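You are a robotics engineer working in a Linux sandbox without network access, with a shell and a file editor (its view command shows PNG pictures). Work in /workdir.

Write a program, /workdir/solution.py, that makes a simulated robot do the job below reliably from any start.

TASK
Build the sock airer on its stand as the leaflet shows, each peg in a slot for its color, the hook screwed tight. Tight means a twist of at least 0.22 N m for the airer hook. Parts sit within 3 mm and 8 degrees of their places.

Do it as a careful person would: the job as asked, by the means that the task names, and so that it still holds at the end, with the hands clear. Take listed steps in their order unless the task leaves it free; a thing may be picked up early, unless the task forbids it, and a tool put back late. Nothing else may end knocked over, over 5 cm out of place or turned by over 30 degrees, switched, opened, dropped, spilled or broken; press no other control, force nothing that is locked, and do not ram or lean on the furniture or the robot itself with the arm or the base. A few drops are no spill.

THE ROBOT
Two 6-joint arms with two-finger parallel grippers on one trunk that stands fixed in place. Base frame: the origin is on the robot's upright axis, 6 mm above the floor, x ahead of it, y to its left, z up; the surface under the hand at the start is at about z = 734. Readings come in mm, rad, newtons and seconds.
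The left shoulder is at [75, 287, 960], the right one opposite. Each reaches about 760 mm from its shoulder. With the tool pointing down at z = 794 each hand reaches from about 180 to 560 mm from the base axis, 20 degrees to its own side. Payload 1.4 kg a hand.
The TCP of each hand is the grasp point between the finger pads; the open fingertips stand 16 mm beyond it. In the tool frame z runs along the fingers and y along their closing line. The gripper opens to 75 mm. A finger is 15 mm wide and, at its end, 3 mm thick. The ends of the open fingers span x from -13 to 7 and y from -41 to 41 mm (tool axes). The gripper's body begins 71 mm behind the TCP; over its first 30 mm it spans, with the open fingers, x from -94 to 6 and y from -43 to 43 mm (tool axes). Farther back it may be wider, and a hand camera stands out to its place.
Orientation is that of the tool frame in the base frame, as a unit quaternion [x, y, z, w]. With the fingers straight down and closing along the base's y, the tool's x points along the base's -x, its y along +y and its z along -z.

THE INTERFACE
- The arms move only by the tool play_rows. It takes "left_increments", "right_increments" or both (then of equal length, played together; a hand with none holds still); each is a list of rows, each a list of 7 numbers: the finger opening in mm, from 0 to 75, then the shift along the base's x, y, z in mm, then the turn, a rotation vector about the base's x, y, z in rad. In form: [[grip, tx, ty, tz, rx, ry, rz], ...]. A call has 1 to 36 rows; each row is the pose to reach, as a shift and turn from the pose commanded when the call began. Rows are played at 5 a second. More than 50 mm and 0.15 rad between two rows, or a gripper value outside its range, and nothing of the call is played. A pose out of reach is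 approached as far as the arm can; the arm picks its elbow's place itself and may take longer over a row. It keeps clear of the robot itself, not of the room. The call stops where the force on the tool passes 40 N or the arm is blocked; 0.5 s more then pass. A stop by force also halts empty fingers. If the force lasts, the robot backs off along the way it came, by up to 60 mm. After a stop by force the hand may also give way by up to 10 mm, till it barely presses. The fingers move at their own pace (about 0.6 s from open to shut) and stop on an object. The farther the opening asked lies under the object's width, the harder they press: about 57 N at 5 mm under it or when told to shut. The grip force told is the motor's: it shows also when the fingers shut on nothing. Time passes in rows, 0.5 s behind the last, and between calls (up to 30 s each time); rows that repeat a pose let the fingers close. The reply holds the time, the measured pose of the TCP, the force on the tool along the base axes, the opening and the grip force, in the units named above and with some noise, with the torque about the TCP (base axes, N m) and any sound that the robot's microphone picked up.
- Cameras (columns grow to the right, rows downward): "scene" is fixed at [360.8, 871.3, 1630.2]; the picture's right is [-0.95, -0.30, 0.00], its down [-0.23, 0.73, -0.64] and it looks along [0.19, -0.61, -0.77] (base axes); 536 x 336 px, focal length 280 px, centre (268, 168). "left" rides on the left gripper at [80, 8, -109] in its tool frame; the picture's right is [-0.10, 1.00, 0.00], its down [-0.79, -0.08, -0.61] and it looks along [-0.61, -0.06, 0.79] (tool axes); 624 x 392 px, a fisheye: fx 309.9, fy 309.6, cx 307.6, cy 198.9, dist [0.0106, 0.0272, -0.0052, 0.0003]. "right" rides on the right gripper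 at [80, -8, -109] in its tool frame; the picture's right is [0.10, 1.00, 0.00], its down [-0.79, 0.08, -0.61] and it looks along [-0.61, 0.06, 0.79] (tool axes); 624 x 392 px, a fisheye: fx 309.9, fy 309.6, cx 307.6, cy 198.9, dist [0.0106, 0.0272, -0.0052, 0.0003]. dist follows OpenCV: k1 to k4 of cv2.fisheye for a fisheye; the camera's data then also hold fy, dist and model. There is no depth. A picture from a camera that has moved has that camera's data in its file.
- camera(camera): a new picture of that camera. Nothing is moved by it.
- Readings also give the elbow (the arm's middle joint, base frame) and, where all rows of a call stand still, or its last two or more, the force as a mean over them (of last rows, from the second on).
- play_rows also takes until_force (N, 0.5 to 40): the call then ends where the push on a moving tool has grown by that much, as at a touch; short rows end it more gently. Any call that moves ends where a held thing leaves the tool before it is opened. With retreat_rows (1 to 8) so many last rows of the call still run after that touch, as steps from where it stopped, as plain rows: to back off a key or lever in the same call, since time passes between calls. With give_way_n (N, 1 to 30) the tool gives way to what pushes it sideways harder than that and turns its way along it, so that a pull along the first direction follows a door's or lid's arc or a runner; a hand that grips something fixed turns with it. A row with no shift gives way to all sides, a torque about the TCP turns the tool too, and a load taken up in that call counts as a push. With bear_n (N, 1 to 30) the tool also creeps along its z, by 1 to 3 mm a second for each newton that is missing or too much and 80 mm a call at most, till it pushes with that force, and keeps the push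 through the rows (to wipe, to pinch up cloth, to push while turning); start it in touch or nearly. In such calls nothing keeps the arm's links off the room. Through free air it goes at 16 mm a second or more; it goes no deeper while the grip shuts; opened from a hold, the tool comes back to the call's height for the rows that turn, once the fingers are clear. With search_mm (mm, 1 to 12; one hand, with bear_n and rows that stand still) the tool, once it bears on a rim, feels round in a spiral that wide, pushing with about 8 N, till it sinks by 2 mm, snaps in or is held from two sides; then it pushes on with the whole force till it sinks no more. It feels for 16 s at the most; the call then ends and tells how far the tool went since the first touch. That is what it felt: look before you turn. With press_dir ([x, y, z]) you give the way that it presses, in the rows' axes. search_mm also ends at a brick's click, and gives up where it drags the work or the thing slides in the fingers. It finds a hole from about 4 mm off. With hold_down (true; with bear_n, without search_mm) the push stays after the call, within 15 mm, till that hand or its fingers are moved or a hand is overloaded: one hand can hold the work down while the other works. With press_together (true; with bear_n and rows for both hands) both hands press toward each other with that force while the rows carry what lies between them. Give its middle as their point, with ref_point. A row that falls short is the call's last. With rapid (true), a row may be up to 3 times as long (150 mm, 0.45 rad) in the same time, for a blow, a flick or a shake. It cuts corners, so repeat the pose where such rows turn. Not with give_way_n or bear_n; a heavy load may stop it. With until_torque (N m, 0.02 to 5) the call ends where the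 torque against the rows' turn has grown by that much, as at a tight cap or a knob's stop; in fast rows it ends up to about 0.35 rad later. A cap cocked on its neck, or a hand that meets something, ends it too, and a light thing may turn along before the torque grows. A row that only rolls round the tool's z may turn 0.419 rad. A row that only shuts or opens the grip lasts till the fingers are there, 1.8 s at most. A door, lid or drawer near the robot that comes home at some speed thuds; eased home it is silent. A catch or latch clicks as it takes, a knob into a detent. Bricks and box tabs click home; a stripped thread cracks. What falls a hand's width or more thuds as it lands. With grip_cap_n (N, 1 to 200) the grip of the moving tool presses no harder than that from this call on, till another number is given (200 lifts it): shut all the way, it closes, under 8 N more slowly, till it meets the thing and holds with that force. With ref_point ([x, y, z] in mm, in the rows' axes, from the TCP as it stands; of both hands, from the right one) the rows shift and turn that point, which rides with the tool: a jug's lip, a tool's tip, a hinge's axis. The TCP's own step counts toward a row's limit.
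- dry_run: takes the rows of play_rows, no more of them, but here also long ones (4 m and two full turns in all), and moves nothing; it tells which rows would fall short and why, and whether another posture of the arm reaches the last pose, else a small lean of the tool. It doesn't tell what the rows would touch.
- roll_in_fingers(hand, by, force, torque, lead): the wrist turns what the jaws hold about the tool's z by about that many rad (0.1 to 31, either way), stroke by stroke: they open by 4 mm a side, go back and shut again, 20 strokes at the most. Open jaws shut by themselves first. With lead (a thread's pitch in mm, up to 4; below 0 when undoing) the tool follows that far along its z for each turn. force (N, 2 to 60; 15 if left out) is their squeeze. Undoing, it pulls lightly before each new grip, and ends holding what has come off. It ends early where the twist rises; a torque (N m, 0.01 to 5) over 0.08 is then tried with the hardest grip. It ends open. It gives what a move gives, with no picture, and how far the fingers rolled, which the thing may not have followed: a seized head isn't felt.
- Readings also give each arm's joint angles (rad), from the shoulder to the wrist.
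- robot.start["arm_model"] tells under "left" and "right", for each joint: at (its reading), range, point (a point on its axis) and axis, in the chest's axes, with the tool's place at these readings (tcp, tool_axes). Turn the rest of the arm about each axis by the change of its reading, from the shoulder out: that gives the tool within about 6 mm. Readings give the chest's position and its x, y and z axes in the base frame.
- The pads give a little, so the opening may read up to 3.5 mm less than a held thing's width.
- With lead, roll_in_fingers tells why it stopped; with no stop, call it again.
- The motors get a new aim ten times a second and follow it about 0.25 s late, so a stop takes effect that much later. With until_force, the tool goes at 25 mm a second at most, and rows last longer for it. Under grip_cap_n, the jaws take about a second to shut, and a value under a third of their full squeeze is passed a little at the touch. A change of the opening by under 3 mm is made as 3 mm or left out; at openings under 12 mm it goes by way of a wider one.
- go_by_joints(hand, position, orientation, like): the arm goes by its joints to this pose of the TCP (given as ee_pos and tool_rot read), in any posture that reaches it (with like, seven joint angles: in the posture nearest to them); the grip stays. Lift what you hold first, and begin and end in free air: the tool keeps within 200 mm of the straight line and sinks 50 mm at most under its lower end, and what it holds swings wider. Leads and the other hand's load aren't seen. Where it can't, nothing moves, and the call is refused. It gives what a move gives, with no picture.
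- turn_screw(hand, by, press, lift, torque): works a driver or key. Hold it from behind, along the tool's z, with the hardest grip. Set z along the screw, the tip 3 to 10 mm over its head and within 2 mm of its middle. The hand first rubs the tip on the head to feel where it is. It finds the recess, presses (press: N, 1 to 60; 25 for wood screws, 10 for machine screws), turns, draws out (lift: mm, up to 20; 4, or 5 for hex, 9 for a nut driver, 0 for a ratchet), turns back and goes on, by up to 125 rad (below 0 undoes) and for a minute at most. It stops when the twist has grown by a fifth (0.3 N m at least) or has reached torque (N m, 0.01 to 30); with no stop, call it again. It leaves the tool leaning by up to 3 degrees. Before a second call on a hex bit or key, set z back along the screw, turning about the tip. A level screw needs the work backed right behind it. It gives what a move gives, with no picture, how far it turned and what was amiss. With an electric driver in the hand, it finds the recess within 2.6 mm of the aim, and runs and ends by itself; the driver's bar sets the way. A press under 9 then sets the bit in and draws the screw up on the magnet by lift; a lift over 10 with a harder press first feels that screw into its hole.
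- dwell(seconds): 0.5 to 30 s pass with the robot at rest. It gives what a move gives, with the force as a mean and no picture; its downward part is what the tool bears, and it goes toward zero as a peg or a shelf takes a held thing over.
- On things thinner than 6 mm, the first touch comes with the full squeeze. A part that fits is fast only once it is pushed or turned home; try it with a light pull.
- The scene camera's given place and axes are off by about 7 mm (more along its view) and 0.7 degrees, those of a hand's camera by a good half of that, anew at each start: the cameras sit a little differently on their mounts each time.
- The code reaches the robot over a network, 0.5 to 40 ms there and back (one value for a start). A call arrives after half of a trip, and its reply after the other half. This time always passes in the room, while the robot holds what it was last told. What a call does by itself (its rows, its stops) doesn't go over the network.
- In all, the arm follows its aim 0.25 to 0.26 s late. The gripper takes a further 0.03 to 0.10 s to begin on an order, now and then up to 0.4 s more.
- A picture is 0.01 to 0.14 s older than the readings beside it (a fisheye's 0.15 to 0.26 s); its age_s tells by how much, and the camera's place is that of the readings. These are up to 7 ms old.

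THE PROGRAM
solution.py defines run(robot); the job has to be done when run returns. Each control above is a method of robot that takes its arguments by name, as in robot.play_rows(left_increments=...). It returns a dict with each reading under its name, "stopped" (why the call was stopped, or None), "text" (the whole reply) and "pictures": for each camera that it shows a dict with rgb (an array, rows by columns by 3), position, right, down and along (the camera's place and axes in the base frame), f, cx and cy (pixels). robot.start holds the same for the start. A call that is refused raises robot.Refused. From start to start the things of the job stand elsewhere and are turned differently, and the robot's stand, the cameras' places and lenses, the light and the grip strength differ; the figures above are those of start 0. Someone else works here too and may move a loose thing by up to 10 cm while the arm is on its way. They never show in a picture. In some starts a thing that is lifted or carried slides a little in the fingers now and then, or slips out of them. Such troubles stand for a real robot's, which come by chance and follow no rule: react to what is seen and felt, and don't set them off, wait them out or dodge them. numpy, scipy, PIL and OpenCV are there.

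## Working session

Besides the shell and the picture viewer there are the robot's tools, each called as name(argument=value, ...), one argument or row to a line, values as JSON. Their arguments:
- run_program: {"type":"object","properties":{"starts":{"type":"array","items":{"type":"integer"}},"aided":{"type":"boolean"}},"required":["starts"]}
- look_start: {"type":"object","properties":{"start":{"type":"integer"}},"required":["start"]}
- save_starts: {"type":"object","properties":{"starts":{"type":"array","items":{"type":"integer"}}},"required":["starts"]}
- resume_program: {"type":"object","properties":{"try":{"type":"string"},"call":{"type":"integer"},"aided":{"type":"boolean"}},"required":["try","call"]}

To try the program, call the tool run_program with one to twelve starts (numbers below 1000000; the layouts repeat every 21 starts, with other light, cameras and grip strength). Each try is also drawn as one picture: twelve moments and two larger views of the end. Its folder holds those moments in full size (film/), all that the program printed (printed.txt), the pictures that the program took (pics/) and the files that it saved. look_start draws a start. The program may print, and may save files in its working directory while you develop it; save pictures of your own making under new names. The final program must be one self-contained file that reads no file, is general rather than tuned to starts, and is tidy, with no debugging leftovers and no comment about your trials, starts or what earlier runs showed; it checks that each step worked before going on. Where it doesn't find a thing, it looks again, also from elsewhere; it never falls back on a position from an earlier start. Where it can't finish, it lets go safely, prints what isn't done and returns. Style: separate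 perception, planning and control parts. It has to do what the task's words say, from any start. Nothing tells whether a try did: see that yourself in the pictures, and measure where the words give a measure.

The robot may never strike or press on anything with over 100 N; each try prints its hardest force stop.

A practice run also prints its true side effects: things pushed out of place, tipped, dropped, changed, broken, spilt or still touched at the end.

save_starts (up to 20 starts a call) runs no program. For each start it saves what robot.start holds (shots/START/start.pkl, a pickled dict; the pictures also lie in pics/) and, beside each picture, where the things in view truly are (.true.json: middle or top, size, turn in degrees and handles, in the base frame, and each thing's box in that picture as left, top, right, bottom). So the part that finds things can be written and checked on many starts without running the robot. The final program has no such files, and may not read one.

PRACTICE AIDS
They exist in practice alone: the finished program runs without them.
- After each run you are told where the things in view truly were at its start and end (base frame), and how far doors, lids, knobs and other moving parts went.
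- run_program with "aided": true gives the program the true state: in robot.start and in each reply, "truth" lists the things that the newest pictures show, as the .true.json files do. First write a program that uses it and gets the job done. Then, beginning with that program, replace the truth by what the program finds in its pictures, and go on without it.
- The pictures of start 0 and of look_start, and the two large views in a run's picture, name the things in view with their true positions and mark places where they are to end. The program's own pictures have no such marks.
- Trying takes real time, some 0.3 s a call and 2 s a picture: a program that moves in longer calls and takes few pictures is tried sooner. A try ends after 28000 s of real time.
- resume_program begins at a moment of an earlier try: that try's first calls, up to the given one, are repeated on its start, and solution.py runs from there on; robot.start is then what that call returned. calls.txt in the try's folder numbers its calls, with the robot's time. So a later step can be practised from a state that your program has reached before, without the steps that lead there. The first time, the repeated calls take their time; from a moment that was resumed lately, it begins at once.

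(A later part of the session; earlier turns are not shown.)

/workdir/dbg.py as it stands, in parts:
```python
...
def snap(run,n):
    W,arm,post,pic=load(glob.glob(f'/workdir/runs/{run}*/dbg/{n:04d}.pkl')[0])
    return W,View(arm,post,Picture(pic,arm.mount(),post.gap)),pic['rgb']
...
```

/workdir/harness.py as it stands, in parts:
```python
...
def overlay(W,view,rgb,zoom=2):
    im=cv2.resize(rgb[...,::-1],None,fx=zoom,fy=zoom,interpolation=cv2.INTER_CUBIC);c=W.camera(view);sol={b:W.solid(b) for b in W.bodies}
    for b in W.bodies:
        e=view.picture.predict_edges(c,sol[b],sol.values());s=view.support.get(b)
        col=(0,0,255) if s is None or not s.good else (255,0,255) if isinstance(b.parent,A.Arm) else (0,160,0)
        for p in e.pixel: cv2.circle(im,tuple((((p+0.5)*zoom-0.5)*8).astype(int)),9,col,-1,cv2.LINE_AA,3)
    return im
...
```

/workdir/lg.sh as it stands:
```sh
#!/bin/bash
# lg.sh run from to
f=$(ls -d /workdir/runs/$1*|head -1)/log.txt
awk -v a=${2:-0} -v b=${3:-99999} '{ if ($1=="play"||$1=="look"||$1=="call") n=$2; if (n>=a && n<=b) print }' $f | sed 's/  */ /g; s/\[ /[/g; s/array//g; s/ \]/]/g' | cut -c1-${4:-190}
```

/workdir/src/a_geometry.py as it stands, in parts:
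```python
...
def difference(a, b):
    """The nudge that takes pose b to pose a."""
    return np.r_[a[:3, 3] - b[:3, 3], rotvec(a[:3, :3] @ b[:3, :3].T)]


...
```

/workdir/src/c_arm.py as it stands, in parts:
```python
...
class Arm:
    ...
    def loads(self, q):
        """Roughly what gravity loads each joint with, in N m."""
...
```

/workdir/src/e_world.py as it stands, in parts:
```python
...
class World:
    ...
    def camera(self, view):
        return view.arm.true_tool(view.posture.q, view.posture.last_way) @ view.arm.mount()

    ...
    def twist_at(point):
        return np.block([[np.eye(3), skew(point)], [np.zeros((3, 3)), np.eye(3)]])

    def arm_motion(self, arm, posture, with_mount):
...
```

```bash
cd /workdir && cat src/k_scout.py src/l_worker.py src/m_builder.py
```

```text
# =============================================================================
# The scout: moves the cameras about and keeps the model of the world up to date.
# =============================================================================

TABLE_GUESS = 734.0
UNSEEN_HEIGHT = 115.0
WORK_RADIUS = 800.0
ON_TABLE = sigmas(4, 4, 0.15, 0.2, 0.05, 1.5)
ROLLED_ABOUT = sigmas(2, 2, 2, 3, 5, 8)
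IN_SLOT = sigmas(0.6, 0.6, 0.15, 0.8, 0.8, 1.5)
INNER_VIEWS = {'left': (-45, -15, 15, 45, 75, 105), 'right': (35, 5, -25, -55)}
OUTER_VIEWS = {'left': (90, 65, 40, 15, -10, -35), 'right': (25, 0, -25, -50)}


class Scout:
    def __init__(self, robot):
        self.world = world = World(robot.start, TABLE_GUESS)
        self.hands = {world.arms[side]: Hand(robot, world, side) for side in HANDS}
        self.rack, self.stand = world.declare('rack', RACK), world.declare('stand', STAND)
        self.spine, self.cover, self.hook = (world.declare(*what) for what in (('spine', SPINE), ('cover strip', COVER), ('hook', HOOK)))
        self.bars = [world.declare('cross bar', BAR) for _ in range(3)]
        self.pegs = [world.declare('peg', PEGS[colour]) for _, colour in RACK_SLOTS]
        self.parked = set()
        self.top = self.table_top = None

    # ----- getting about

    def knows(self, body):
        return body in self.world.bodies

    def bench(self):
        """The stand's pose, turned so that its y points away from the robot."""
        t = self.world.pose_of(self.stand)
        return t if t[:2, 1] @ t[:2, 3] > 0 else t @ flat_pose((0, 0, 0), math.pi)

    def easel(self):
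        """A box for the leaflet, which leans back behind the stand and behind whatever lies there."""
        bench, foot = self.bench(), 175.0
        for shape, t, scale in (self.world.solid(body) for body in self.world.bodies if body.parent is None):
            points = apply(inv(bench) @ t, shape_balls(shape, scale)[:, :3])
            foot = max(foot, points[np.abs(points[:, 0]) < 330, 1].max(initial=0) + 25)
        return bench @ pose((0, foot, 0), rot(-X * 25 * DEG)) @ pose((0, 100, 200)), np.array([300.0, 100.0, 200.0])

    def space(self, without=(), extra=()):
        world = self.world
        solids = [world.solid(body) for body in world.bodies if body not in without and not isinstance(body.root.parent, Arm)]
        if not self.knows(self.stand):
            return Space(world.table + UNSEEN_HEIGHT, solids)
        return Space(world.table, [*solids, *extra], (TRUNK, self.easel()))

    def balls(self, hand):
        balls = gripper_balls(max(hand.gap, hand.grip))
        if hand.held:
            balls = np.r_[balls, carried(shape_balls(hand.held.shape, self.world.scale), hand.held.local)]
        return balls

    def go(self, hand, q):
        self.make_room_for(hand)
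        self.travel(hand, q)

    def travel(self, hand, q):
        way = find_way(hand.arm, hand.q, q, self.space(), self.balls(hand))
        trouble = hand.travel(way) if way else 'no free way'
        if trouble:
            raise Trouble(trouble)

    def park(self, hand):
        if hand not in self.parked:
            self.travel(hand, posture_at(hand.arm, 65 * DEG, 270, 1030, 8 * DEG))
            self.parked.add(hand)

    def make_room_for(self, hand):
        for other in self.hands.values():
            if other is not hand:
                self.park(other)
        self.parked.discard(hand)

    def look(self, hand):
        view = hand.look()
        self.world.arrive(view)
        return view

    def observe(self, hand, *bodies):
        """Fits the model to a new picture; tells whether these bodies show as they should."""
        world, view = self.world, self.look(hand)
        before = best = world.save()
        best_share, supports = 0.45, {}
        for reaches in ((7, 3.5, 2), (16, 9, 4, 2)):
            view.support = {}
            world.fit(view, reaches=reaches)
            share = Support.pooled(view.support.values()).share
            if share > best_share:
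                best, best_share, supports = world.save(), share, view.support
            world.restore(before)
            if best_share > 0.72 and all(supports.get(body, Support()).good for body in bodies):
                break
        world.restore(best)
        view.support, hand.view = supports, view
        return all(supports.get(body, Support()).good for body in bodies)

    def look_from(self, hand, q):
        self.go(hand, q)
        return self.look(hand)

    def look_at(self, hand, point, distance, roll=None):
        space, balls = self.space(), self.balls(hand)
        for q in viewpoints(hand.arm, hand.lens, point, distance, roll):
            if space.clearance(hand.arm.true_tool(q), balls) > 30:
                return self.look_from(hand, q)
        return None

    # ----- the first look round

    def sight_rack(self, view):
        world = self.world
        found = find_rack(view.picture, world.camera(view), world.table)
        if found:
            place, caps, pixels = found
            if not self.knows(self.rack):
                world.attach(self.rack, None, place, sigmas(40, 40, 0.15, 0.05, 0.05, 10))
                for peg, (slot, _) in zip(self.pegs, RACK_SLOTS):
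                    world.attach(peg, self.rack, pose(slot), IN_SLOT)
            world.fit_points(view, self.rack, caps, pixels, 2.0)
            world.fit(view)

    def calibrate(self):
        """Learns each arm's errors from its own fingers and from the rack, seen in several postures."""
        world, hands = self.world, list(self.hands.values())[::-1]
        views = [self.look(hand) for hand in hands]
        for view in views:
            world.fit_fingers(view)
        for view in views:
            if not self.knows(self.rack):
                self.sight_rack(view)
        for azimuth, hand in itertools.product((-15, -45, 15, 45), hands):
            if not self.knows(self.rack):
                self.sight_rack(self.look_from(hand, posture_at(hand.arm, azimuth * DEG, 320, 1030, 15 * DEG)))
        if not self.knows(self.rack):
            raise Trouble('the peg rack is not in sight')
        for hand in hands:
            for roll, distance in ((0, 330), (-80, 250), (-35, 360), (35, 240), (80, 310)):
                view = self.look_at(hand, apply(world.pose_of(self.rack), Z * RACK_SIZE[2]), distance, roll * DEG)
                if view:
                    self.sight_rack(view)
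                    views.append(view)
        return views

    def sweep(self, azimuths, radius, height, pitch):
        views = []
        for hand in self.hands.values():
            for azimuth in azimuths[hand.side]:
                views.append(self.look_from(hand, posture_at(hand.arm, azimuth * DEG, radius, height, pitch * DEG)))
                self.world.fit(views[-1])
        return views

    def survey(self):
        world, loose = self.world, [self.cover, self.spine, *self.bars, self.hook]
        views = self.calibrate()
        for ring_of_views in ((INNER_VIEWS, 330, 1040, 10), (OUTER_VIEWS, 500, 1010, 28)):
            views += self.sweep(*ring_of_views)
            self.search([self.stand], views)
            if self.knows(self.stand):
                self.search(loose, views)
                world.start_over()
                for view in views[:2]:
                    world.fit_fingers(view)
                for view in views:
                    world.arrive(view)
                    world.fit(view)
                self.search(loose, views)
                if all(map(self.knows, loose)):
                    break
        if not self.knows(self.stand):
            raise Trouble('the stand is not in sight')
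        world.anchor(self.stand)
        self.map_table(views, loose)

    def map_table(self, views, loose):
        """Finds the part of the table that things can be put on: it looks bare and lies about the kit."""
        world, bench = self.world, self.bench()
        self.top = TopView([Sight.of(world, view, loose) for view in views], world.table + 5)
        for body in filter(self.knows, loose):
            self.top.cover_up(*world.solid(body))
        kit = np.vstack([apply(t, shape_balls(shape, scale)[:, :3]) for shape, t, scale in map(world.solid, world.bodies)])
        kit = apply(inv(bench), kit)
        about = self.top.region(apply(bench, corners(kit.min(0) - (200, 60, 0), np.maximum(kit.max(0) + (200, 0, 0), 130))))
        _, patches = cv2.connectedComponents((about & (cv2.blur(self.top.maps[None], (3, 3)) > 0.45)).astype(np.uint8))
        self.table_top = patches == np.bincount(patches[patches > 0]).argmax()

    # ----- finding what has no place

    def best_views(self, body, views, count=3):
        world = self.world
        solid, solids = world.solid(body), [world.solid(other) for other in world.bodies]

        def worth(view):
            camera = world.camera(view)
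            away = camera[:3, 3] - solid[1][:3, 3]
            return len(view.picture.predict_edges(camera, solid, solids).point) * away[2] / norm(away) ** 2

        return sorted(views, key=worth)[::-1][:count]

    def try_place(self, body, parent, local, sigma, views):
        """Puts a body at a supposed place and tells how well the pictures bear that out."""
        world = self.world
        world.attach(body, parent, local, sigma)
        supports = []
        for view in self.best_views(body, views):
            world.arrive(view)
            world.fit(view, [body])
            supports.append(view.support.pop(body, Support()))
        return Support.pooled(supports)

    def adopt_best(self, body, candidates, views, enough=np.inf):
        """Of (score, parent, pose, sigma) candidates, keeps the best that the pictures bear out."""
        world = self.world
        before = best = world.save()
        best_score = -np.inf
        for score, *place in candidates:
            support = self.try_place(body, *place, views)
            if support.good and score + support.share > best_score:
                best_score, best = score + support.share, world.save()
            world.restore(before)
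            if best_score >= enough:
                break
        world.restore(best)
        return best is not before

    def search(self, bodies, views):
        world, top = self.world, None
        bodies = [body for body in bodies if not self.knows(body)]
        sights = [Sight.of(world, view) for view in views] if bodies else []
        for body in bodies:
            if body is self.hook:
                for spot, witnesses in spots_of(sights, world.table + 14, GREEN, (15, 40)):
                    if norm(spot - self.bench()[:3, 3]) < WORK_RADIUS and self.adopt_best(body, (
                            (score, None, place, ROLLED_ABOUT) for score, place in hook_poses(spot, witnesses, world.table, world.scale)), views):
                        break
            else:
                top = top or TopView(sights, world.table + 8)
                places = top.matches(body.shape.material[0], *(world.scale * (body.shape.high - body.shape.low)[:2]))
                if self.adopt_best(body, ((0, None, place, ON_TABLE) for place in places), views, enough=0):
                    top.cover_up(*world.solid(body))
# =============================================================================
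# The worker: takes one part and puts it somewhere, looking before and after each step.
# =============================================================================

SLIP = sigmas(2, 0.3, 2, 0.7, 2.5, 0.7)
SEATED = sigmas(0.5, 0.5, 1.0, 1.0, 1.0, 1.5)
SQUEEZE = 8.0


class Worker(Scout):
    def looseness(self, body):
        """How a body may have shifted since it was last touched."""
        if isinstance(body.parent, Arm):
            return np.sqrt(np.kron(np.eye(2), body.local[:3, :3] ** 2) @ SLIP ** 2)
        return body.sigma / 4

    def check_grip(self, hand, *others):
        """Looks how the part sits in the fingers now, and whether the other bodies show as they should."""
        world, body = self.world, hand.held
        if hand.gap < hand.held_width - 5:
            hand.held = None
            world.lose(body)
            raise Trouble(f'the {body.name} slipped out of the fingers')
        world.loosen(body, self.looseness(body))
        self.observe(hand, body, *others)
        if not hand.view.support.get(body, Support()).good:
            slips = [pose((x, 0, z), rot(Y * pitch * DEG)) for x, z, pitch in grid((0, -6, 6, -13, 13), (0, 6, -6), (0, -9, 9, -20, 20)).T]
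            sigma = self.looseness(body)
            if not self.adopt_best(body, ((0, hand.arm, slip @ body.local, sigma) for slip in slips), [hand.view]):
                return False
        return all(hand.view.support.get(other, Support()).share > 0.5 for other in others)

    def take(self, hand, leg):
        world, source = self.world, leg.source
        body = source.body

        def target(height=0.0):
            return shifted(world.pose_of(body) @ leg.grasp, Z * height)

        hand.grip = min(FULL_GAP, leg.width + source.play)
        self.go(hand, hand.arm.readings_for(target(HOVER + 12)))
        world.loosen(body, self.looseness(body))
        if not self.observe(hand, body):
            raise Trouble(f'the {body.name} is not where it was')
        hand.move_to(target(14))
        hand.settle(target(14), 1.5, 3)
        hand.nudge(difference(target(), hand.tool), 7)
        if not self.observe(hand, body) or not hand.settle(target(), 1.0):
            hand.move_to(shifted(hand.tool, Z * HOVER))
            raise Trouble(f'the fingers did not get round the {body.name}')
        off = difference(inv(hand.tool) @ target(), np.eye(4)) * (1, 0, 1, 0, 1, 0)
        hand.set_grip(leg.width - SQUEEZE)
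        if abs(hand.gap - leg.width + 1) > 4:
            hand.set_grip(leg.width + source.play)
            hand.move_to(shifted(hand.tool, Z * HOVER))
            raise Trouble(f'the {body.name} is not between the fingers')
        world.attach(body, hand.arm, nudged(np.eye(4), off) @ inv(leg.grasp), np.zeros(6))
        hand.held, hand.held_width = body, hand.gap
        hand.move_to(shifted(hand.tool, Z * source.lift), -1.0)
        self.check_grip(hand)

    def put(self, hand, goal):
        world, body = self.world, hand.held
        parents = [goal.parent] if goal.parent else []

        def target(height=0.0):
            return shifted(world.placed(goal.parent, goal.local), Z * height) @ inv(body.local)

        self.go(hand, hand.arm.readings_for(target(goal.lift)))
        for attempt in range(4):
            self.check_grip(hand, *parents)
            hand.move_to(target(goal.depth + 6))
            if goal.parent:
                self.check_grip(hand, *parents)
                hand.settle(target(goal.depth + 4))
            left = hand.lower(target(), goal.depth or np.inf, 6.0 if goal.parent else 3.0)
            if goal.parent and left > 2.5:
                hand.feel_for_hole()
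                left = hand.lower(target(), np.inf, 8.0)
            hand.press(1.5)
            self.check_grip(hand, *parents)
            note('left %.1f' % left, 'off', difference(world.pose_of(body), world.placed(goal.parent, goal.local)) / np.r_[1, 1, 1, DEG, DEG, DEG])
            if hand.tool[2, 3] - target()[2, 3] < (2.5 if goal.parent else 5):
                return
            hand.move_to(shifted(hand.tool, Z * (target(goal.lift) - hand.tool)[2, 3]), -1.0)
        raise Trouble(f'the {body.name} does not go into its place')

    def let_go(self, hand, goal):
        world, body = self.world, hand.held
        local = goal.local if goal.parent else world.local_to(None, world.pose_of(body))
        hand.set_grip(hand.held_width + goal.play)
        hand.held = None
        if goal.parent:
            world.attach(body, goal.parent, local, SEATED)
        else:
            world.attach(body, None, settled(body.shape, world.scale, local), ROLLED_ABOUT if body is self.hook else ON_TABLE)
        hand.move_to(shifted(hand.tool, Z * (HOVER + 12)))
        seen = self.observe(hand, body)
        note('seat', difference(body.local, local) / np.r_[1, 1, 1, DEG, DEG, DEG])
        return seen

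    def carry_out(self, leg):
        hand = self.hands[leg.arm]
        self.take(hand, leg)
        self.put(hand, leg.goal)
        return self.let_go(hand, leg.goal)
# =============================================================================
# The builder: the leaflet's steps.
# =============================================================================

BAR_SEATS = [flat_pose((x, 0, SPINE_HEIGHT), math.pi / 2) for x in (0, -NOTCH_PITCH, NOTCH_PITCH)]
SPINE_SEAT, COVER_SEAT = pose(Z * POST_TOP), pose(Z * (SPINE_HEIGHT + BAR_HEIGHT))
HOOK_SEAT = pose(Z * (SPINE_HEIGHT + BAR_HEIGHT + COVER_HEIGHT))
HOOK_PLAY = 30.0


class Builder(Worker):
    # ----- stations

    def ghosts(self):
        """The airer as it will stand."""
        world = self.world
        spine = world.placed(self.stand, SPINE_SEAT)
        parts = [(SPINE, np.eye(4)), (COVER, COVER_SEAT)] + [(BAR, seat) for seat in BAR_SEATS]
        return [(shape, spine @ world.sized(seat), world.scale) for shape, seat in parts]

    def source(self, body):
        depth = PEG_REACH * self.world.scale if body.parent else 0.0
        play = HOOK_PLAY if body is self.hook and body.local[2, 2] > 0.8 else JAW_PLAY
        return Station(body.parent, body.local, self.world.pose_of(body), depth, play=play, body=body)

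    def seats(self, parent, local, depth, yaws=(0, math.pi)):
        turned = [local @ flat_pose((0, 0, 0), yaw) for yaw in yaws]
        return [Station(parent, one, self.world.placed(parent, one), depth * self.world.scale) for one in turned]

    def stops(self, body, attitudes=None, count=200):
        """Free places on the table, away from where the airer will stand."""
        world, top = self.world, self.top
        free = self.table_top.copy()
        for other in world.bodies:
            if other is not body and other.parent is None:
                free &= ~top.footprint(*world.solid(other))
        free &= ~top.region(np.vstack([apply(t, shape_balls(shape, scale)[:, :3]) for shape, t, scale in self.ghosts()]))
        room = cv2.distanceTransform(free.astype(np.uint8), cv2.DIST_L2, 5) * top.CELL
        attitudes = [resting(body.shape, world.scale, r, np.zeros(2)) for r in attitudes or [world.pose_of(body)[:3, :3]]]
        found = free_places(top, room, shape_balls(body.shape, world.scale), attitudes, world.pose_of(body)[:3, 3], count)
        return [Station(None, local, world.placed(None, local), cost=0.03 * max(0, 45 - left)) for local, left in found]

    def standing_stops(self, body):
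        """Places where the hook, lying now, can be stood up; it may be let go leaning a little."""
        across = unit(np.cross(self.world.pose_of(body)[2, :3], Z))
        stops = self.stops(body, [rot(across * lean * DEG) for lean in (0, -8, 8, -15, 15)], 500)
        for stop in stops:
            stop.cost += 25 * (1 - stop.local[2, 2])
            stop.play = HOOK_PLAY
        return stops

    def route(self, bodies, goals, clear=False):
        world, body = self.world, bodies[0]
        grasps = grasps_for(body.shape, world.scale, world.pose_of(body)[2, :3])
        without = bodies if len(bodies) == 1 else ()
        task = list(self.hands), grasps, self.space(without), [self.source(one) for one in bodies], goals
        cost, legs = (np.inf, None) if clear else plan_route(*task)
        if cost > REGRASP_COST + 1:
            cost, legs = plan_route(*task, self.stops(body), self.space(without, self.ghosts()) if clear else None)
        note('route', body.name, '%.1f' % cost, [(leg.arm.side, leg.grasp[:3, 3], leg.goal.place[:3, 3]) for leg in legs or []])
        return legs

    def deliver(self, bodies, goals):
        for _ in range(6):
            legs = self.route(bodies, goals())
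            self.carry_out(legs[0])
            if len(legs) == 1:
                return legs[0].source.body

    def in_the_way(self, body):
        points = apply(self.world.pose_of(body), shape_balls(body.shape, self.world.scale)[:, :3])
        points[:, 2] = self.world.table + POST_TOP + SPINE_HEIGHT
        return Space(0, self.ghosts()).box_distances(points).min() < 30
```

```bash
cd /workdir && cat src/f_detect.py; cat dbg.py lay.py t20.py mont.py
```

```text
# =============================================================================
# Perception 3: finding things of which nothing is known yet.
# =============================================================================

def colour_masks(picture):
    _, yellowness, redness = np.moveaxis(picture.features, -1, 0)
    bright = picture.rgb.max(2) > 0.25
    masks = {YELLOW: (yellowness > 0.3) & (redness < 0.25) & (redness > -0.08),
             BLUE: (yellowness < -0.27) & (redness < -0.12),
             RED: redness > 0.42,
             GREEN: (redness < -0.25) & (yellowness > -0.15)}
    return {colour: mask & picture.free & (bright | (colour == GREEN)) for colour, mask in masks.items()}


def blobs(picture, camera, height, colours, sizes, usable=True):
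    """Patches of a colour whose size, at this height, is within the given range: colour, pixel, place."""
    found, masks = [], colour_masks(picture)
    for colour in colours:
        mask = cv2.morphologyEx((masks[colour] & usable).astype(np.uint8), cv2.MORPH_OPEN, np.ones((3, 3), np.uint8))
        _, _, stats, centres = cv2.connectedComponentsWithStats(mask)
        for area, pixel in zip(stats[1:, 4], centres[1:]):
            ray = camera[:3, :3] @ picture.lens.rays(pixel)
            distance = (height - camera[2, 3]) / min(ray[2], -1e-3)
            if area >= 15 and sizes[0] < math.sqrt(area) * distance / picture.lens.f[0] < sizes[1]:
                found.append((colour, pixel, camera[:3, 3] + distance * ray))
    return found


def find_rack(picture, camera, table):
    """Matches the pattern of peg caps. Returns the rack's pose on the table, cap centres in its frame, and their pixels."""
    caps = np.array([slot + Z * CAP[2] / 2 for slot, _ in RACK_SLOTS])
    found = blobs(picture, camera, table + caps[0, 2], PEGS, (12, 32))
    if len(found) < 7:
        return None
    model, seen = caps[:, 0] + 1j * caps[:, 1], np.array([complex(*place[:2]) for _, _, place in found])
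    alike = np.array([colour for _, colour in RACK_SLOTS])[:, None] == [colour for colour, _, _ in found]
    best = (6, None)
    for (a, i), (b, j) in itertools.combinations(np.argwhere(alike), 2):
        if not 0 < abs(model[a] - model[b]) < 120:
            continue
        turn = (seen[i] - seen[j]) / (model[a] - model[b])
        if 0.75 < abs(turn) < 1.35:
            origin = seen[i] - turn * model[a]
            distance = np.where(alike, np.abs((origin + turn * model)[:, None] - seen), np.inf)
            score = np.maximum(0, 1 - (distance.min(1) / 22) ** 2).sum()
            if score > best[0]:
                best = score, (origin, turn, distance)
    if best[1] is None:
        return None
    origin, turn, distance = best[1]
    matched = distance.min(1) < 18
    pixels = np.array([pixel for _, pixel, _ in found])[distance.argmin(1)]
    return flat_pose((origin.real, origin.imag, 0), np.angle(turn)), caps[matched], pixels[matched]


def material_odds(picture):
    """For each pixel, how much it looks like table, wood, the brown strip, the dark stand or the green knob."""
    lightness, yellowness, redness = np.moveaxis(picture.features, -1, 0)

    def within(value, low, high, soft):
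        return np.clip(np.minimum(value - low, high - value) / soft + 0.5, 0, 1)

    return {TABLE: within(lightness, -0.2, 1, 0.1) * within(yellowness, -0.13, 0.13, 0.08) * within(redness, -0.07, 0.07, 0.04),
            WOOD: within(lightness, -0.42, 1, 0.1) * within(yellowness, 0.2, 1.2, 0.1) * within(redness, 0.03, 0.27, 0.05),
            BROWN: within(lightness, -0.9, -0.2, 0.1) * within(yellowness, 0.15, 1.2, 0.1) * within(redness, 0.2, 0.7, 0.08),
            DARK: within(lightness, -2, -0.3, 0.1) * within(yellowness, -0.3, 0.12, 0.08) * within(redness, -0.14, 0.1, 0.05),
            GREEN: within(yellowness, -0.15, 0.8, 0.1) * within(redness, -1.2, -0.22, 0.1)}


def silhouette(picture, camera, solids, skip=None):
    covered = np.zeros(picture.free.shape, np.uint8)
    for shape, t, scale in solids:
        for piece, material in zip(shape.pieces, shape.material):
            if material == skip:
                continue
            points = apply(inv(camera) @ t, scale * (piece if len(piece) > 8 else (piece[:, None] + piece).reshape(-1, 3) / 2))
            if points[:, 2].min() > 0:
                cv2.fillConvexPoly(covered, cv2.convexHull((8 * picture.lens.project(points)).round().astype(np.int32)), 1, shift=3)
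    return covered


@dataclass
class Sight:
    """A picture, where it was taken from, and its pixels that no known thing covers."""
    picture: Picture
    camera: np.ndarray
    usable: np.ndarray

    @staticmethod
    def of(world, view, without=()):
        camera = world.camera(view)
        covered = silhouette(view.picture, camera, [world.solid(body) for body in world.bodies if body not in without])
        return Sight(view.picture, camera, view.picture.free & (cv2.dilate(covered, np.ones((3, 3), np.uint8)) == 0))

    def pixels(self, points):
        return self.picture.lens.project(apply(inv(self.camera), points))

    def shows(self, points):
        uv = self.pixels(points)
        free = self.picture.is_free(uv)
        u, v = np.moveaxis(np.where(free[..., None], uv, 0).round().astype(int), -1, 0)
        return free & self.usable[v, u]

    def likeness(self, solids, colour):
        """For each solid, how well its outline agrees with the patch of this colour that it lies on."""
        masks = [silhouette(self.picture, self.camera, [solid], STEEL) for solid in solids]
        x, y, w, h = cv2.boundingRect(np.bitwise_or.reduce(masks))
        window = np.s_[y:y + h, x:x + w]
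        usable = self.usable[window]
        patch = colour_masks(self.picture)[colour][window] & usable
        masks = np.array([mask[window] > 0 for mask in masks]) & usable
        return ((masks & patch).sum((1, 2)) + 1) / ((masks | patch).sum((1, 2)) + 10)

    def wire_contrast(self, places, scale):
        """For each pose of the hook, how much a thin line stands out where its wire would be."""
        wire = scale * np.concatenate([np.linspace(a, b, 3, endpoint=False) for a, b in zip(WIRE[:-1], WIRE[1:])])
        points = np.array([apply(t, wire) for t in places])
        across = unit(np.cross(np.gradient(points, axis=1), points - self.camera[:3, 3]))
        left, a, b, c, right = (self.picture.sample(self.picture.features, self.pixels(points + d * across))
                                for d in (-4.5, -1.1, 0, 1.1, 4.5))
        contrast = np.mean([np.minimum(*(np.linalg.norm(v - side, axis=-1) for side in (left, right))) for v in (a, b, c)], 0)
        contrast = np.clip(contrast - 0.7 * np.linalg.norm(left - right, axis=-1), 0, 0.1)
        return (np.sqrt(contrast) * self.shows(points)).mean(1)

    def hole_contrast(self, places, scale):
        """For each pose of the hook, whether the knob's hole shows dark where it should."""
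        points = np.array([apply(t, scale * np.r_[ring(2, 0, 6), ring(9, 0, 6)]) for t in places])
        lightness = self.picture.sample(self.picture.features, self.pixels(points))[..., 0]
        facing = np.array([t[:3, 2] @ unit(t[:3, 3] - self.camera[:3, 3]) for t in places])
        darkness = np.median(lightness[:, 6:], axis=1) - lightness[:, :6].min(1)
        return np.clip(darkness - 0.12, -0.12, 0.12) * np.clip(3 * facing - 0.6, 0, 1)


def resting(shape, scale, r, xy):
    """The pose on the table with this attitude and with the first piece's middle over xy."""
    points = scale * np.vstack(shape.pieces) @ r.T
    return pose(np.r_[xy - (scale * r @ shape.pieces[0].mean(0))[:2], -points[:, 2].min()], r)


def lying(shape, roll):
    """The attitude in which a thing that is rolled so lies on its first piece and on its far end, which points along x."""
    way = np.sign(shape.pieces[-1][:, 2].mean() - shape.pieces[0][:, 2].mean())
    r = turns(1, way * (90 + np.arange(20)) * DEG) @ rot(Z * roll)
    head, tail = ((np.vstack(pieces) @ r[:, 2].T).min(0) for pieces in (shape.pieces[:1], shape.pieces[1:]))
    return r[np.abs(head - tail).argmin()]


def settled(shape, scale, local):
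    """The pose on the table that a thing falls into from one that is near it."""
    r = local[:3, :3]
    if shape.material[0] in (WOOD, BROWN) or r[2, 2] > 0.8:
        axis = r[:, np.abs(r[2]).argmax()]
        r = rot(unit(np.cross(axis, Z * np.sign(axis[2]))) * math.acos(min(1, abs(axis[2])))) @ r
    return resting(shape, scale, r, apply(local, scale * shape.pieces[0].mean(0))[:2])


def spots_of(sights, height, colour, sizes):
    """Places where the pictures agree on a patch of a colour, the best attested first; with each, the sights that show it best."""
    found = [(sight, place) for sight in sights for _, _, place in blobs(sight.picture, sight.camera, height, [colour], sizes, sight.usable)]

    def worth(entry):
        sight, place = entry
        away = sight.camera[:3, 3] - place
        return sight.shows(place + np.r_[ring(22, 0), ring(50, -8)]).mean() ** 2 * away[2] / norm(away) ** 2

    while found:
        places = np.array([place for _, place in found])
        near = np.linalg.norm(places[:, None] - places, axis=2) < 14
        best = near[near.sum(1).argmax()]
        yield np.median(places[best], axis=0), sorted(itertools.compress(found, best), key=worth)[::-1][:4]
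        found = list(itertools.compress(found, ~best))


def hook_poses(spot, witnesses, table, scale, most=4):
    """The likeliest poses on the table, with their scores, for a hook whose knob is at this spot."""
    attitudes = [np.eye(3)] + [lying(HOOK, roll * DEG) for roll in (-110, -70, 70, 110)]
    places = [resting(HOOK, scale, rot(Z * yaw * DEG) @ r, spot[:2]) for r in attitudes for yaw in range(0, 360, 6)]
    scores = 0
    for sight, place in witnesses:
        raised = [shifted(t, np.r_[(place - spot)[:2], table]) for t in places]
        scores += (sight.likeness([(HOOK, t, scale) for t in raised], GREEN) + 2 * sight.wire_contrast(raised, scale)
                   + sight.hole_contrast(raised, scale))
    axes = np.array(places)[:, :3, 2]
    for _ in range(most):
        k = scores.argmax()
        yield scores[k] / len(witnesses), places[k]
        scores[axes @ axes[k] > 0.85] = -np.inf


class TopView:
    """What the pictures show on a level plane, as maps of each material."""

    CELL = 2.5

    def __init__(self, sights, height, low=(-350, -750), high=(1000, 1200)):
        self.corner = np.array(low, float)
        self.size = np.ceil((high - self.corner) / self.CELL).astype(int)
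        self.xy = self.corner + self.CELL * np.dstack(np.indices(self.size))
        points = np.dstack([self.xy, np.full(self.size, height)]).astype(np.float32)
        self.weight = np.zeros(self.size, np.float32)
        totals = dict.fromkeys((TABLE, WOOD, BROWN, DARK, GREEN), 0)
        for sight in sights:
            picture, camera, usable = sight.picture, sight.camera, sight.usable
            seen = apply(inv(camera), points).astype(np.float32)
            uv = picture.lens.project(seen).astype(np.float32)
            distance = np.linalg.norm(seen, axis=-1)
            steepness = (camera[2, 3] - height) / distance
            weight = cv2.remap(usable.astype(np.float32), uv, None, cv2.INTER_NEAREST) * (steepness > 0.35)
            weight *= steepness ** 4 * (400 / np.maximum(distance, 200)) ** 2
            self.weight += weight
            for material, odds in material_odds(picture).items():
                totals[material] = totals[material] + weight * cv2.remap(odds, uv, None, cv2.INTER_LINEAR)
        self.maps = {material: total / (self.weight + 1e-6) for material, total in totals.items()}
        self.maps[None] = np.maximum(self.maps[TABLE], 0.6 * (self.weight == 0))

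    def cells(self, places):
        """Places are complex numbers: x + 1j * y."""
        return tuple(np.clip(((v - c) / self.CELL).round().astype(int), 0, n - 1)
                     for v, c, n in zip((places.real, places.imag), self.corner, self.size))

    def region(self, points):
        """The cells within the hull of these points."""
        outline = cv2.convexHull(np.stack(self.cells(points[:, :2] @ (1, 1j))[::-1], 1).astype(np.int32))
        return cv2.fillConvexPoly(np.zeros(self.size, np.uint8), outline, 1) > 0

    def footprint(self, shape, t, scale, margin=0.0):
        return self.region(apply(t, scale * (np.vstack(shape.pieces)[:, None] + ring(margin, 0, 6)).reshape(-1, 3)))

    def matches(self, material, length, width, most=4):
        """Poses on the table for a rectangle of this material with bare table around it, the likeliest first."""
        along, ends, sides = np.linspace(-1, 1, 14)[:, None] * (length / 2 - 5), np.array([[-1], [1]]), np.array([-1j, 1j])
        across = np.array([-1j, 0, 1j]) * (width / 2 - 5)
        inside, beside = (along + sides * (width / 2 - 4)).ravel(), (along + sides * (width / 2 + 8)).ravel()
        tips, beyond = (ends * (length / 2 + d) + across for d in (-5, 6))

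        def scores(centres, yaws):
            def mean(kind, points):
                return self.maps[kind][self.cells(centres[:, None] + np.exp(1j * yaws)[:, None] * points)].mean(1)

            return (mean(material, inside) ** 2 * mean(None, beside) * (0.5 + 0.5 * mean(None, beyond.ravel()))
                    * (0.3 + 0.7 * mean(material, tips[0]) * mean(material, tips[1])))

        window = int(2 * width / self.CELL)
        likely = (cv2.blur(self.maps[material], (5, 5)) > 0.45) & (cv2.blur(self.maps[None], (window, window)) > 0.2)
        centres = self.xy[::2, ::2][likely[::2, ::2]] @ (1, 1j)
        yaws = np.arange(0, 180, 2.5) * DEG
        table = np.array([scores(centres, np.full(len(centres), yaw)) for yaw in yaws])
        for _ in range(most):
            if table.max(initial=0) < 0.1:
                return
            k, i = np.unravel_index(table.argmax(), table.shape)
            table[np.outer(np.abs(wrap(yaws - yaws[k], math.pi)) < 0.3, np.abs(centres - centres[i]) < 0.8 * STRIP_WIDTH)] = 0
            dx, dy, turn = grid(np.arange(-8, 9), np.arange(-8, 9), np.arange(-8, 9) * 0.4 * DEG)
            values = scores(centres[i] + dx + 1j * dy, yaws[k] + turn)
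            dx, dy, turn = (np.average(v, weights=(values / values.max()) ** 30) for v in (dx, dy, turn))
            yield flat_pose((centres[i].real + dx, centres[i].imag + dy, 0), yaws[k] + turn)

    def cover_up(self, shape, t, scale):
        """Takes a thing that has been found off the maps."""
        covered = self.footprint(shape, t, scale, 7)
        for material, values in self.maps.items():
            values[covered] = 0.6 if material is None else 0
from harness import *
globals().update({k:v for k,v in A.__dict__.items() if not k.startswith('_') and k!='run'})
from mont import mont
U=np.r_[1,1,1,DEG,DEG,DEG]
def snap(run,n):
    W,arm,post,pic=load(glob.glob(f'/workdir/runs/{run}*/dbg/{n:04d}.pkl')[0])
    return W,View(arm,post,Picture(pic,arm.mount(),post.gap)),pic['rgb']
def resid(W,v,rgb,box,zoom=4,gain=6):
    im=cv2.resize(rgb[...,::-1],None,fx=zoom,fy=zoom,interpolation=cv2.INTER_CUBIC);c=W.camera(v);sol={b:W.solid(b) for b in W.bodies}
    for b in W.bodies:
        e=v.picture.find_edges(v.picture.predict_edges(c,sol[b],sol.values()),2.5)
        if not len(e.point): continue
        m=W.residuals(v,b,e)[0];p0=e.pixel-m[:,None]*e.normal
        for p,n,r in zip(p0,e.normal,m):
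            P=lambda x:tuple((((x+0.5)*zoom-0.5)*8).astype(int))
            cv2.line(im,P(p),P(p+n*r*gain),(0,0,255),1,cv2.LINE_AA,3);cv2.circle(im,P(p),10,(255,0,0),-1,cv2.LINE_AA,3)
    return im[box[1]*zoom:box[3]*zoom,box[0]*zoom:box[2]*zoom]
from dbg import *
def survey_dir(k): return sorted(glob.glob(f'/workdir/runs/00[89]_start{k}')+glob.glob(f'/workdir/runs/010_start{k}'))[-1]
def layout(k,cls=None):
    f=f'/workdir/v/start{k}.pkl'
    if not os.path.exists(f): pickle.dump(pickle.load(open(survey_dir(k)+'/log.pkl','rb'))[0],open(f,'wb'))
    class R: start=pickle.load(open(f,'rb'))
    J=(cls or Scout)(R);W=J.world;x,cov,bs=pickle.load(open(f'/workdir/v/w{k}.pkl','rb'))
    if k in(9,17):
        bs=list(bs);i=[n for n,_ in bs].index('spine');a,b=bs[i][1],bs[i+3][1];bs[i]=('spine',b);bs[i+3]=('bar',shifted(a,a[:3,0]*np.sign(a[0,0])*30))
    X0=W.x.copy();X0[:86]=x[:86];W.set_state(X0);pegs=iter(J.pegs);bars=iter(J.bars)
    for name,local in bs:
        b=next(pegs) if name=='peg' else next(bars) if name=='bar' else getattr(J,name)
        W.attach(b,J.rack if name=='peg' else None,local,ON_TABLE)
    h=pickle.load(open(f'/workdir/v/hook{k}.pkl','rb'));c=apply(h,Z*8)
    yaw={8:-83*DEG,16:165*DEG}.get(k,math.atan2(h[1,2],h[0,2]))
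    W.attach(J.hook,None,resting(HOOK,W.scale,rot(Z*yaw)@lying(HOOK,70*DEG),c[:2]),ROLLED_ABOUT)
    return J,W
def draw(J,extra=(),k=0.3):
    W=J.world;im=np.full((int(1000*k),int(1600*k),3),255,np.uint8)
    P=lambda p:np.c_[(950-p[:,1])*k,(950-p[:,0])*k]
    for a in W.arms.values():
        for r in (500,600,690): cv2.circle(im,tuple(P(a.foot[None])[0].astype(int)),int(r*k),(225,225,225),1)
    for sh,t,s in [W.solid(b) for b in W.bodies]:
        for piece,m in zip(sh.pieces,sh.material): cv2.fillConvexPoly(im,cv2.convexHull((8*P(apply(t,piece*s))).astype(np.int32)),tuple((COLOURS[m][::-1]*230).tolist()),cv2.LINE_AA,3)
    for sh,t,s in extra:
        cv2.polylines(im,[cv2.convexHull((8*P(apply(t,np.vstack(sh.pieces)*s))).astype(np.int32))],True,(200,0,200),1,cv2.LINE_AA,3)
    return im
def ghosts(J):
    W=J.world;sp=W.placed(J.stand,pose((0,0,75)))
    return [(SPINE,sp,W.scale)]+[(BAR,sp@W.sized(flat_pose((x,0,14),math.pi/2)),W.scale) for x in(-100,0,100)]+[(COVER,sp@W.sized(pose((0,0,26))),W.scale)]
if __name__=='__main__':
    ims=[]
    for k in range(21):
        J,W=layout(k);im=draw(J,ghosts(J),0.25);cv2.putText(im,'%d s%.2f'%(k,W.scale),(3,14),0,0.5,(0,0,0),1);ims.append(im[20:230])
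    mont(ims,'v/m.png',4)
from lay import *
def table(J):
    W=J.world;b=J.bench()
    J.top=TopView([],W.table);kit=np.vstack([apply(t,shape_balls(sh,s)[:,:3]) for sh,t,s in map(W.solid,W.bodies)]);kit=apply(inv(b),kit)
    J.table_top=J.top.region(apply(b,corners((max(kit[:,0].min()-80,-800),-222,0),(640,max(130,kit[:,1].max()),1))))
if __name__=='__main__':
  for k in map(int,sys.argv[1:]):
    J,W=layout(k,Builder);table(J);t=time.time();print(k,[b.name for b in W.bodies if b.name not in('peg','stand','rack') and J.in_the_way(b)])
    for b in J.bars:
        if J.in_the_way(b): J.route([b],J.seats(J.stand,SPINE_SEAT@BAR_SEATS[0],33),True)
    if J.in_the_way(J.cover): J.route([J.cover],J.seats(J.stand,SPINE_SEAT@COVER_SEAT,21),True)
    legs=J.route([J.hook],J.standing_stops(J.hook));print(time.time()-t)
    for l in legs or []: print([np.degrees(np.arccos(-(s.place@l.grasp)[2,2])).round() for s in (l.source,l.goal)],np.degrees(np.arccos(l.goal.local[2,2])))
import sys, cv2, numpy as np
def mont(files, out, cols, scale=1.0, crop=None):
    ims=[]
    for f in files:
        im=cv2.imread(f) if isinstance(f,str) else f
        if crop: im=im[crop[1]:crop[3],crop[0]:crop[2]]
        im=cv2.resize(im,None,fx=scale,fy=scale,interpolation=cv2.INTER_CUBIC if scale>1 else cv2.INTER_AREA)
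        if isinstance(f,str): cv2.putText(im,'/'.join(f.split('/')[-3:]).replace('/pics/',' ')[:-4],(3,12),0,0.4,(0,255,255),1)
        ims.append(im)
    h=max(i.shape[0] for i in ims); w=max(i.shape[1] for i in ims)
    rows=(len(ims)+cols-1)//cols
    M=np.zeros((rows*h,cols*w,3),np.uint8)
    for k,i in enumerate(ims):
        M[k//cols*h:k//cols*h+i.shape[0],k%cols*w:k%cols*w+i.shape[1]]=i
    cv2.imwrite(out,M)
if __name__=='__main__':
    a=sys.argv
    crop=None if a[4]=='-' else [int(x) for x in a[4].split(',')]
    mont(a[5:],a[1],int(a[2]),float(a[3]),crop)
```

```bash
cd /workdir && ./lg.sh 019 46 80 230; ls runs/019_start1 runs/019_start1/film | head -50; tail -5 runs/019_start1/printed.txt
```

```text
 play 46 23 22.0s tool [183.8 -550.6 1032.4] f [-0. -0.2 -0.7] tw 0.02/-0.04 F [0.1 -2. 1.4] gap 74.9 
 play 47 21 35.3s tool [477.9 236.9 785.4] f [-0.1 -0. -0.5] tw 0.01/-0.01 F [-5.2 1.8 0.7] gap 40.1 
 look 48 l 0.94 cross:138/0.92/41/0.85 d2.8
 truth cover[5.3 19.7 0.5] spine[-6.3 19.5 -0.1] cross[-12.8 19.5 0.7] cross[-3. 17.2 0.6] cross[-9.1 20.8 0.7] rackpegs[11.1 13.5 0.3]
 play 49 4 1.7s tool [475. 236.6 761.9] f [-0.1 -0. -1.2] tw -0.00/-0.03 F [-2.3 0.4 1.4] gap 40.1 
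 play 50 1 0.7s tool [475.3 236. 762.5] f [-0.1 0. -0.7] tw -0.00/0.01 F [-1.8 -0.1 0.8] gap 40.1 
 play 51 2 0.9s tool [475.3 235.9 750.1] f [0.1 0.1 -1.] tw -0.03/-0.01 F [-0.2 -0.1 3.] gap 40.1 
 look 52 l 0.94 cross:108/0.98/26/1.00 d1.5
 truth cover[5.5 19.8 0.5] spine[-6.5 19.6 -0.1] cross[-13.3 19.6 0.7] cross[-3.2 17.2 0.6] cross[-9.4 20.9 0.7] rackpegs[11.4 13.3 0.3]
 play 53 1 1.1s tool [474.7 235.2 749.4] f [0.2 -0.1 -1.2] tw 0.03/-0.00 F [1.9 -0.6 1.8] gap 40.1 
 play 54 1 0.7s tool [474.4 235.5 748.9] f [0.4 -0. -1.] tw 0.03/0.03 F [-2.2 0.1 2.7] gap 40.1 
 play 55 1 0.7s tool [474.9 234.9 749.7] f [0.4 -0.2 -1.] tw 0.04/0.02 F [2.7 0. 1.] gap 40.1 
 play 56 1 0.8s tool [475. 234.9 749.3] f [0.6 -0.1 -0.9] tw 0.05/-0.01 F [-1.5 -0.6 2.1] gap 40.1 
 play 57 1 0.7s tool [475.2 235. 749.4] f [0.7 -0.2 -0.8] tw 0.07/0.04 F [-0.2 1. 1.7] gap 39.8 
 play 58 3 1.5s tool [475.4 234.9 749.2] f [0.7 -0.1 -0.7] tw 0.05/0.06 F [0.2 0.2 0.1] gap 26.9 
 play 59 4 1.4s tool [478.8 233.1 773.8] f [-0. 0.3 2.3] tw 0.00/0.02 F [3.5 -0.1 -1.5] gap 26.9 
 look 60 l 0.92 cross*:91/0.91/26/0.73 d0.9
 truth cover[5.5 19.9 0.5] spine[-6.7 19.5 -0.] cross[-13.5 19.4 0.7] cross*[-2.6 17.7 0.3] cross[-9.6 20.8 0.7] rackpegs[11.6 13.4 0.3]
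 play 61 18 4.4s tool [380.4 520.6 774.7] f [0.3 -0.2 -1.2] tw 0.02/-0.01 F [0.4 0.1 0.3] gap 26.9 
 look 62 l 0.92 cross*:92/0.87/26/0.65 d0.2
 truth cover[5.6 19.8 0.5] spine[-6.7 19.6 -0.] cross[-13.4 19.6 0.7] cross*[-11.9 15.3 0.6] cross[-9.6 20.9 0.7] rackpegs[11.6 13.3 0.3]
 play 63 3 1.4s tool [379.3 520. 752.3] f [0. -0.2 0.8] tw 0.07/0.02 F [-2.7 -2.4 0.6] gap 26.9 
 play 64 2 1.0s tool [380.6 521.1 749.6] f [0.6 -0.1 -1.7] tw 0.03/-0.06 F [-1.5 -0.9 2.] gap 26.9 
 play 65 1 0.7s tool [380.1 521.4 749.4] f [1.1 0. -4.1] tw 0.03/0.02 F [-0.8 -0.4 4.3] gap 26.9 
 play 66 1 0.7s tool [378.9 521.2 748.9] f [-0. -0.1 -3.] tw 0.00/0.06 F [-0.3 0.6 3.8] gap 26.9 
 play 67 1 0.8s tool [378.7 521.6 749.1] f [-0.3 -0.1 -0.7] tw -0.01/0.03 F [1.8 2. 2.2] gap 26.9 
 look 68 l 0.95 cross*:92/0.92/26/0.96 d0.3
 truth cover[5.6 19.9 0.5] spine[-6.7 19.6 -0.] cross[-13.4 19.6 0.7] cross*[-11.8 14.8 0.3] cross[-9.6 20.9 0.7] rackpegs[11.6 13.4 0.3]
left -0.2 off [-2.2 0.2 0.6 0.3 0.4 -0.]
 play 69 3 1.6s tool [379.8 521.8 750.] f [-0. -0.1 -1.4] tw 0.00/-0.02 F [-0.1 -0.5 0.7] gap 38.9 
 play 70 5 1.5s tool [380.1 522.2 784.4] f [-0.3 0.1 2.1] tw 0.00/0.01 F [1.4 0.7 -0.7] gap 38.9 
 look 71 l 0.92 cross:142/0.93/43/0.88 d2.1
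 truth cover[5.5 19.9 0.5] spine[-6.7 19.5 -0.1] cross[-13.5 19.2 0.7] cross[-11.8 15. 0.8] cross[-9.6 20.7 0.7] rackpegs[11.7 13.5 0.3]
seat [0. 0.1 -0.5 -0.3 -0.3 -0.1]
route cover strip 6.7 [('right', ([-75.9, 0. , 17.5]), ([460. , -462.5, 731.8])), ('right', ([-60.9, 0. , 18.1]), ([498. , 89.4, 830.9]))]
 play 72 12 5.0s tool [160.3 547.5 1024.5] f [-0.1 -0.1 2.6] tw -0.02/-0.02 F [0.8 0.6 0.1] gap 38.9 
 play 73 28 38.3s tool [588. -139.7 781.2] f [-2.2 -1.1 2.3] tw 0.21/-0.01 F [6.4 1.2 -1.9] gap 40.1 
 look 74 r BAD 0.00 
 truth cover[5.5 19.9 0.5] spine[-6.7 19.5 -0.1] cross[-13.5 19.2 0.7] cross[-11.8 15. 0.8] cross[-9.6 20.7 0.7] hook[3.5 13.7 -0.1] rackpegs[10.2 13.4 0.3]
runs/019_start1:
calls.txt
ck_survey.pkl
dbg
film
film.png
log.txt
pics
printed.txt
solution.py

runs/019_start1/film:
00_0s.png
01_12s.png
02_19s.png
03_36s.png
04_48s.png
05_54s.png
06_67s.png
07_73s.png
08_102s.png
09_115s.png
10_121s.png
11_134s.png
    self.take(hand, leg)
    ~~~~~~~~~^^^^^^^^^^^
  File "/workdir/src/l_worker.py", line 44, in take
    raise Trouble(f'the {body.name} is not where it was')
airer.Trouble: the cover strip is not where it was
```

View /workdir/runs/019_start1/dbg/0074.jpg

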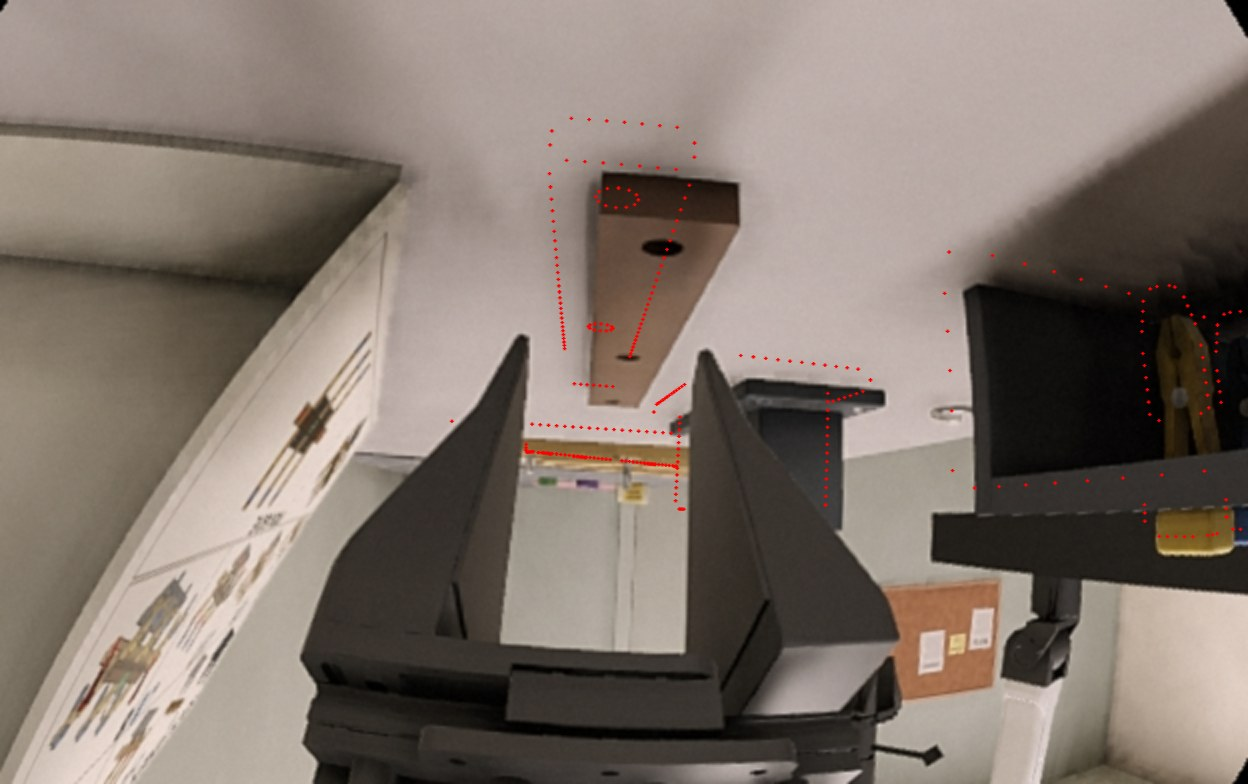

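```bash
cd /workdir && cat > t21.py <<'E'
from dbg import *
np.set_printoptions(precision=2)
W,v,rgb=snap('019',74)
arm=v.arm;q=v.posture.q
print('q',q,'low',arm.low,'high',arm.high,'way',v.posture.last_way,'loads',arm.loads(q))
print('cam',W.camera(v)[:3,3],'table',W.table)
def camcov(W,v):
    m=W.arm_motion(v.arm,v.posture,True)[:6];c=W.camera(v)
    T=np.linalg.inv(W.twist_at(c[:3,3]));m=T@m
    return m@W.cov@m.T
print('sigma',np.sqrt(np.diag(camcov(W,v)))/U)
for n,s in (('BASE',BASE),('OFFSET',OFFSET),('SAG',SAG),('PLAY',PLAY),('BACKLASH',BACKLASH)):
    sg=np.sqrt(np.diag(W.cov))[W.blocks[arm]][s]
    print(n,arm.errors[s]/(U if n=='BASE' else DEG),sg/(U if n=='BASE' else DEG))
c0=W.camera(v);x0=W.x.copy()
W.cov[W.blocks[arm],W.blocks[arm]]+=np.diag(np.r_[np.zeros(36),[8]*3,[2*DEG]*3]**2)
W.fit(v,reaches=(40,30,20,12,7,3.5,2))
print({b.name:round(s.share,2) for b,s in v.support.items()})
print('moved',difference(W.camera(v),c0)/U)
cv2.imwrite('v/a.jpg',overlay(W,v,rgb))
E
python t21.py; tail -4 runs/019_start1/calls.txt | cut -c1-300
```

```text
q [ 0.12  1.37  0.48  1.23  0.85 -1.33] low [-2.58 -1.54  0.33 -1.54  0.03 -2.06] high [3.02 2.06 3.05 1.54 3.11 2.06] way [ 1.  1. -1. -1. -1. -1.] loads [ 0.   13.62  5.25  0.06  0.35 -0.01]
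cam [ 594.62 -272.97  803.17] table 731.7638071292224
sigma [1.48 1.44 2.75 0.28 0.38 0.16]
BASE [-4.74  4.17  3.04  0.09 -0.37  0.53] [0.93 0.83 1.88 0.08 0.1  0.83]
OFFSET [ 1.18  0.57 -0.   -3.95 -0.33 -2.09] [0.84 0.37 1.05 0.45 0.11 0.36]
SAG [ 0.   -0.02  0.01  0.23  0.33  0.  ] [0.   0.04 0.21 0.37 0.46 0.3 ]
PLAY [0.   0.   0.   0.02 0.05 0.  ] [0.   0.   0.   0.07 0.1  0.1 ]
BACKLASH [ 0.27  0.02  0.   -0.01 -0.01  0.1 ] [0.04 0.03 0.03 0.04 0.04 0.04]
{'rack': 0.52, 'peg': 0.59, 'stand': 0.95, 'cover strip': 0.87, 'spine': 1.0, 'cross bar': 0.74}
moved [11.12 -5.8  -7.23 -0.59  1.01 -0.27]
71 122.5 s camera
72 127.5 s play_rows
73 133.7 s play_rows
74 133.8 s camera
```

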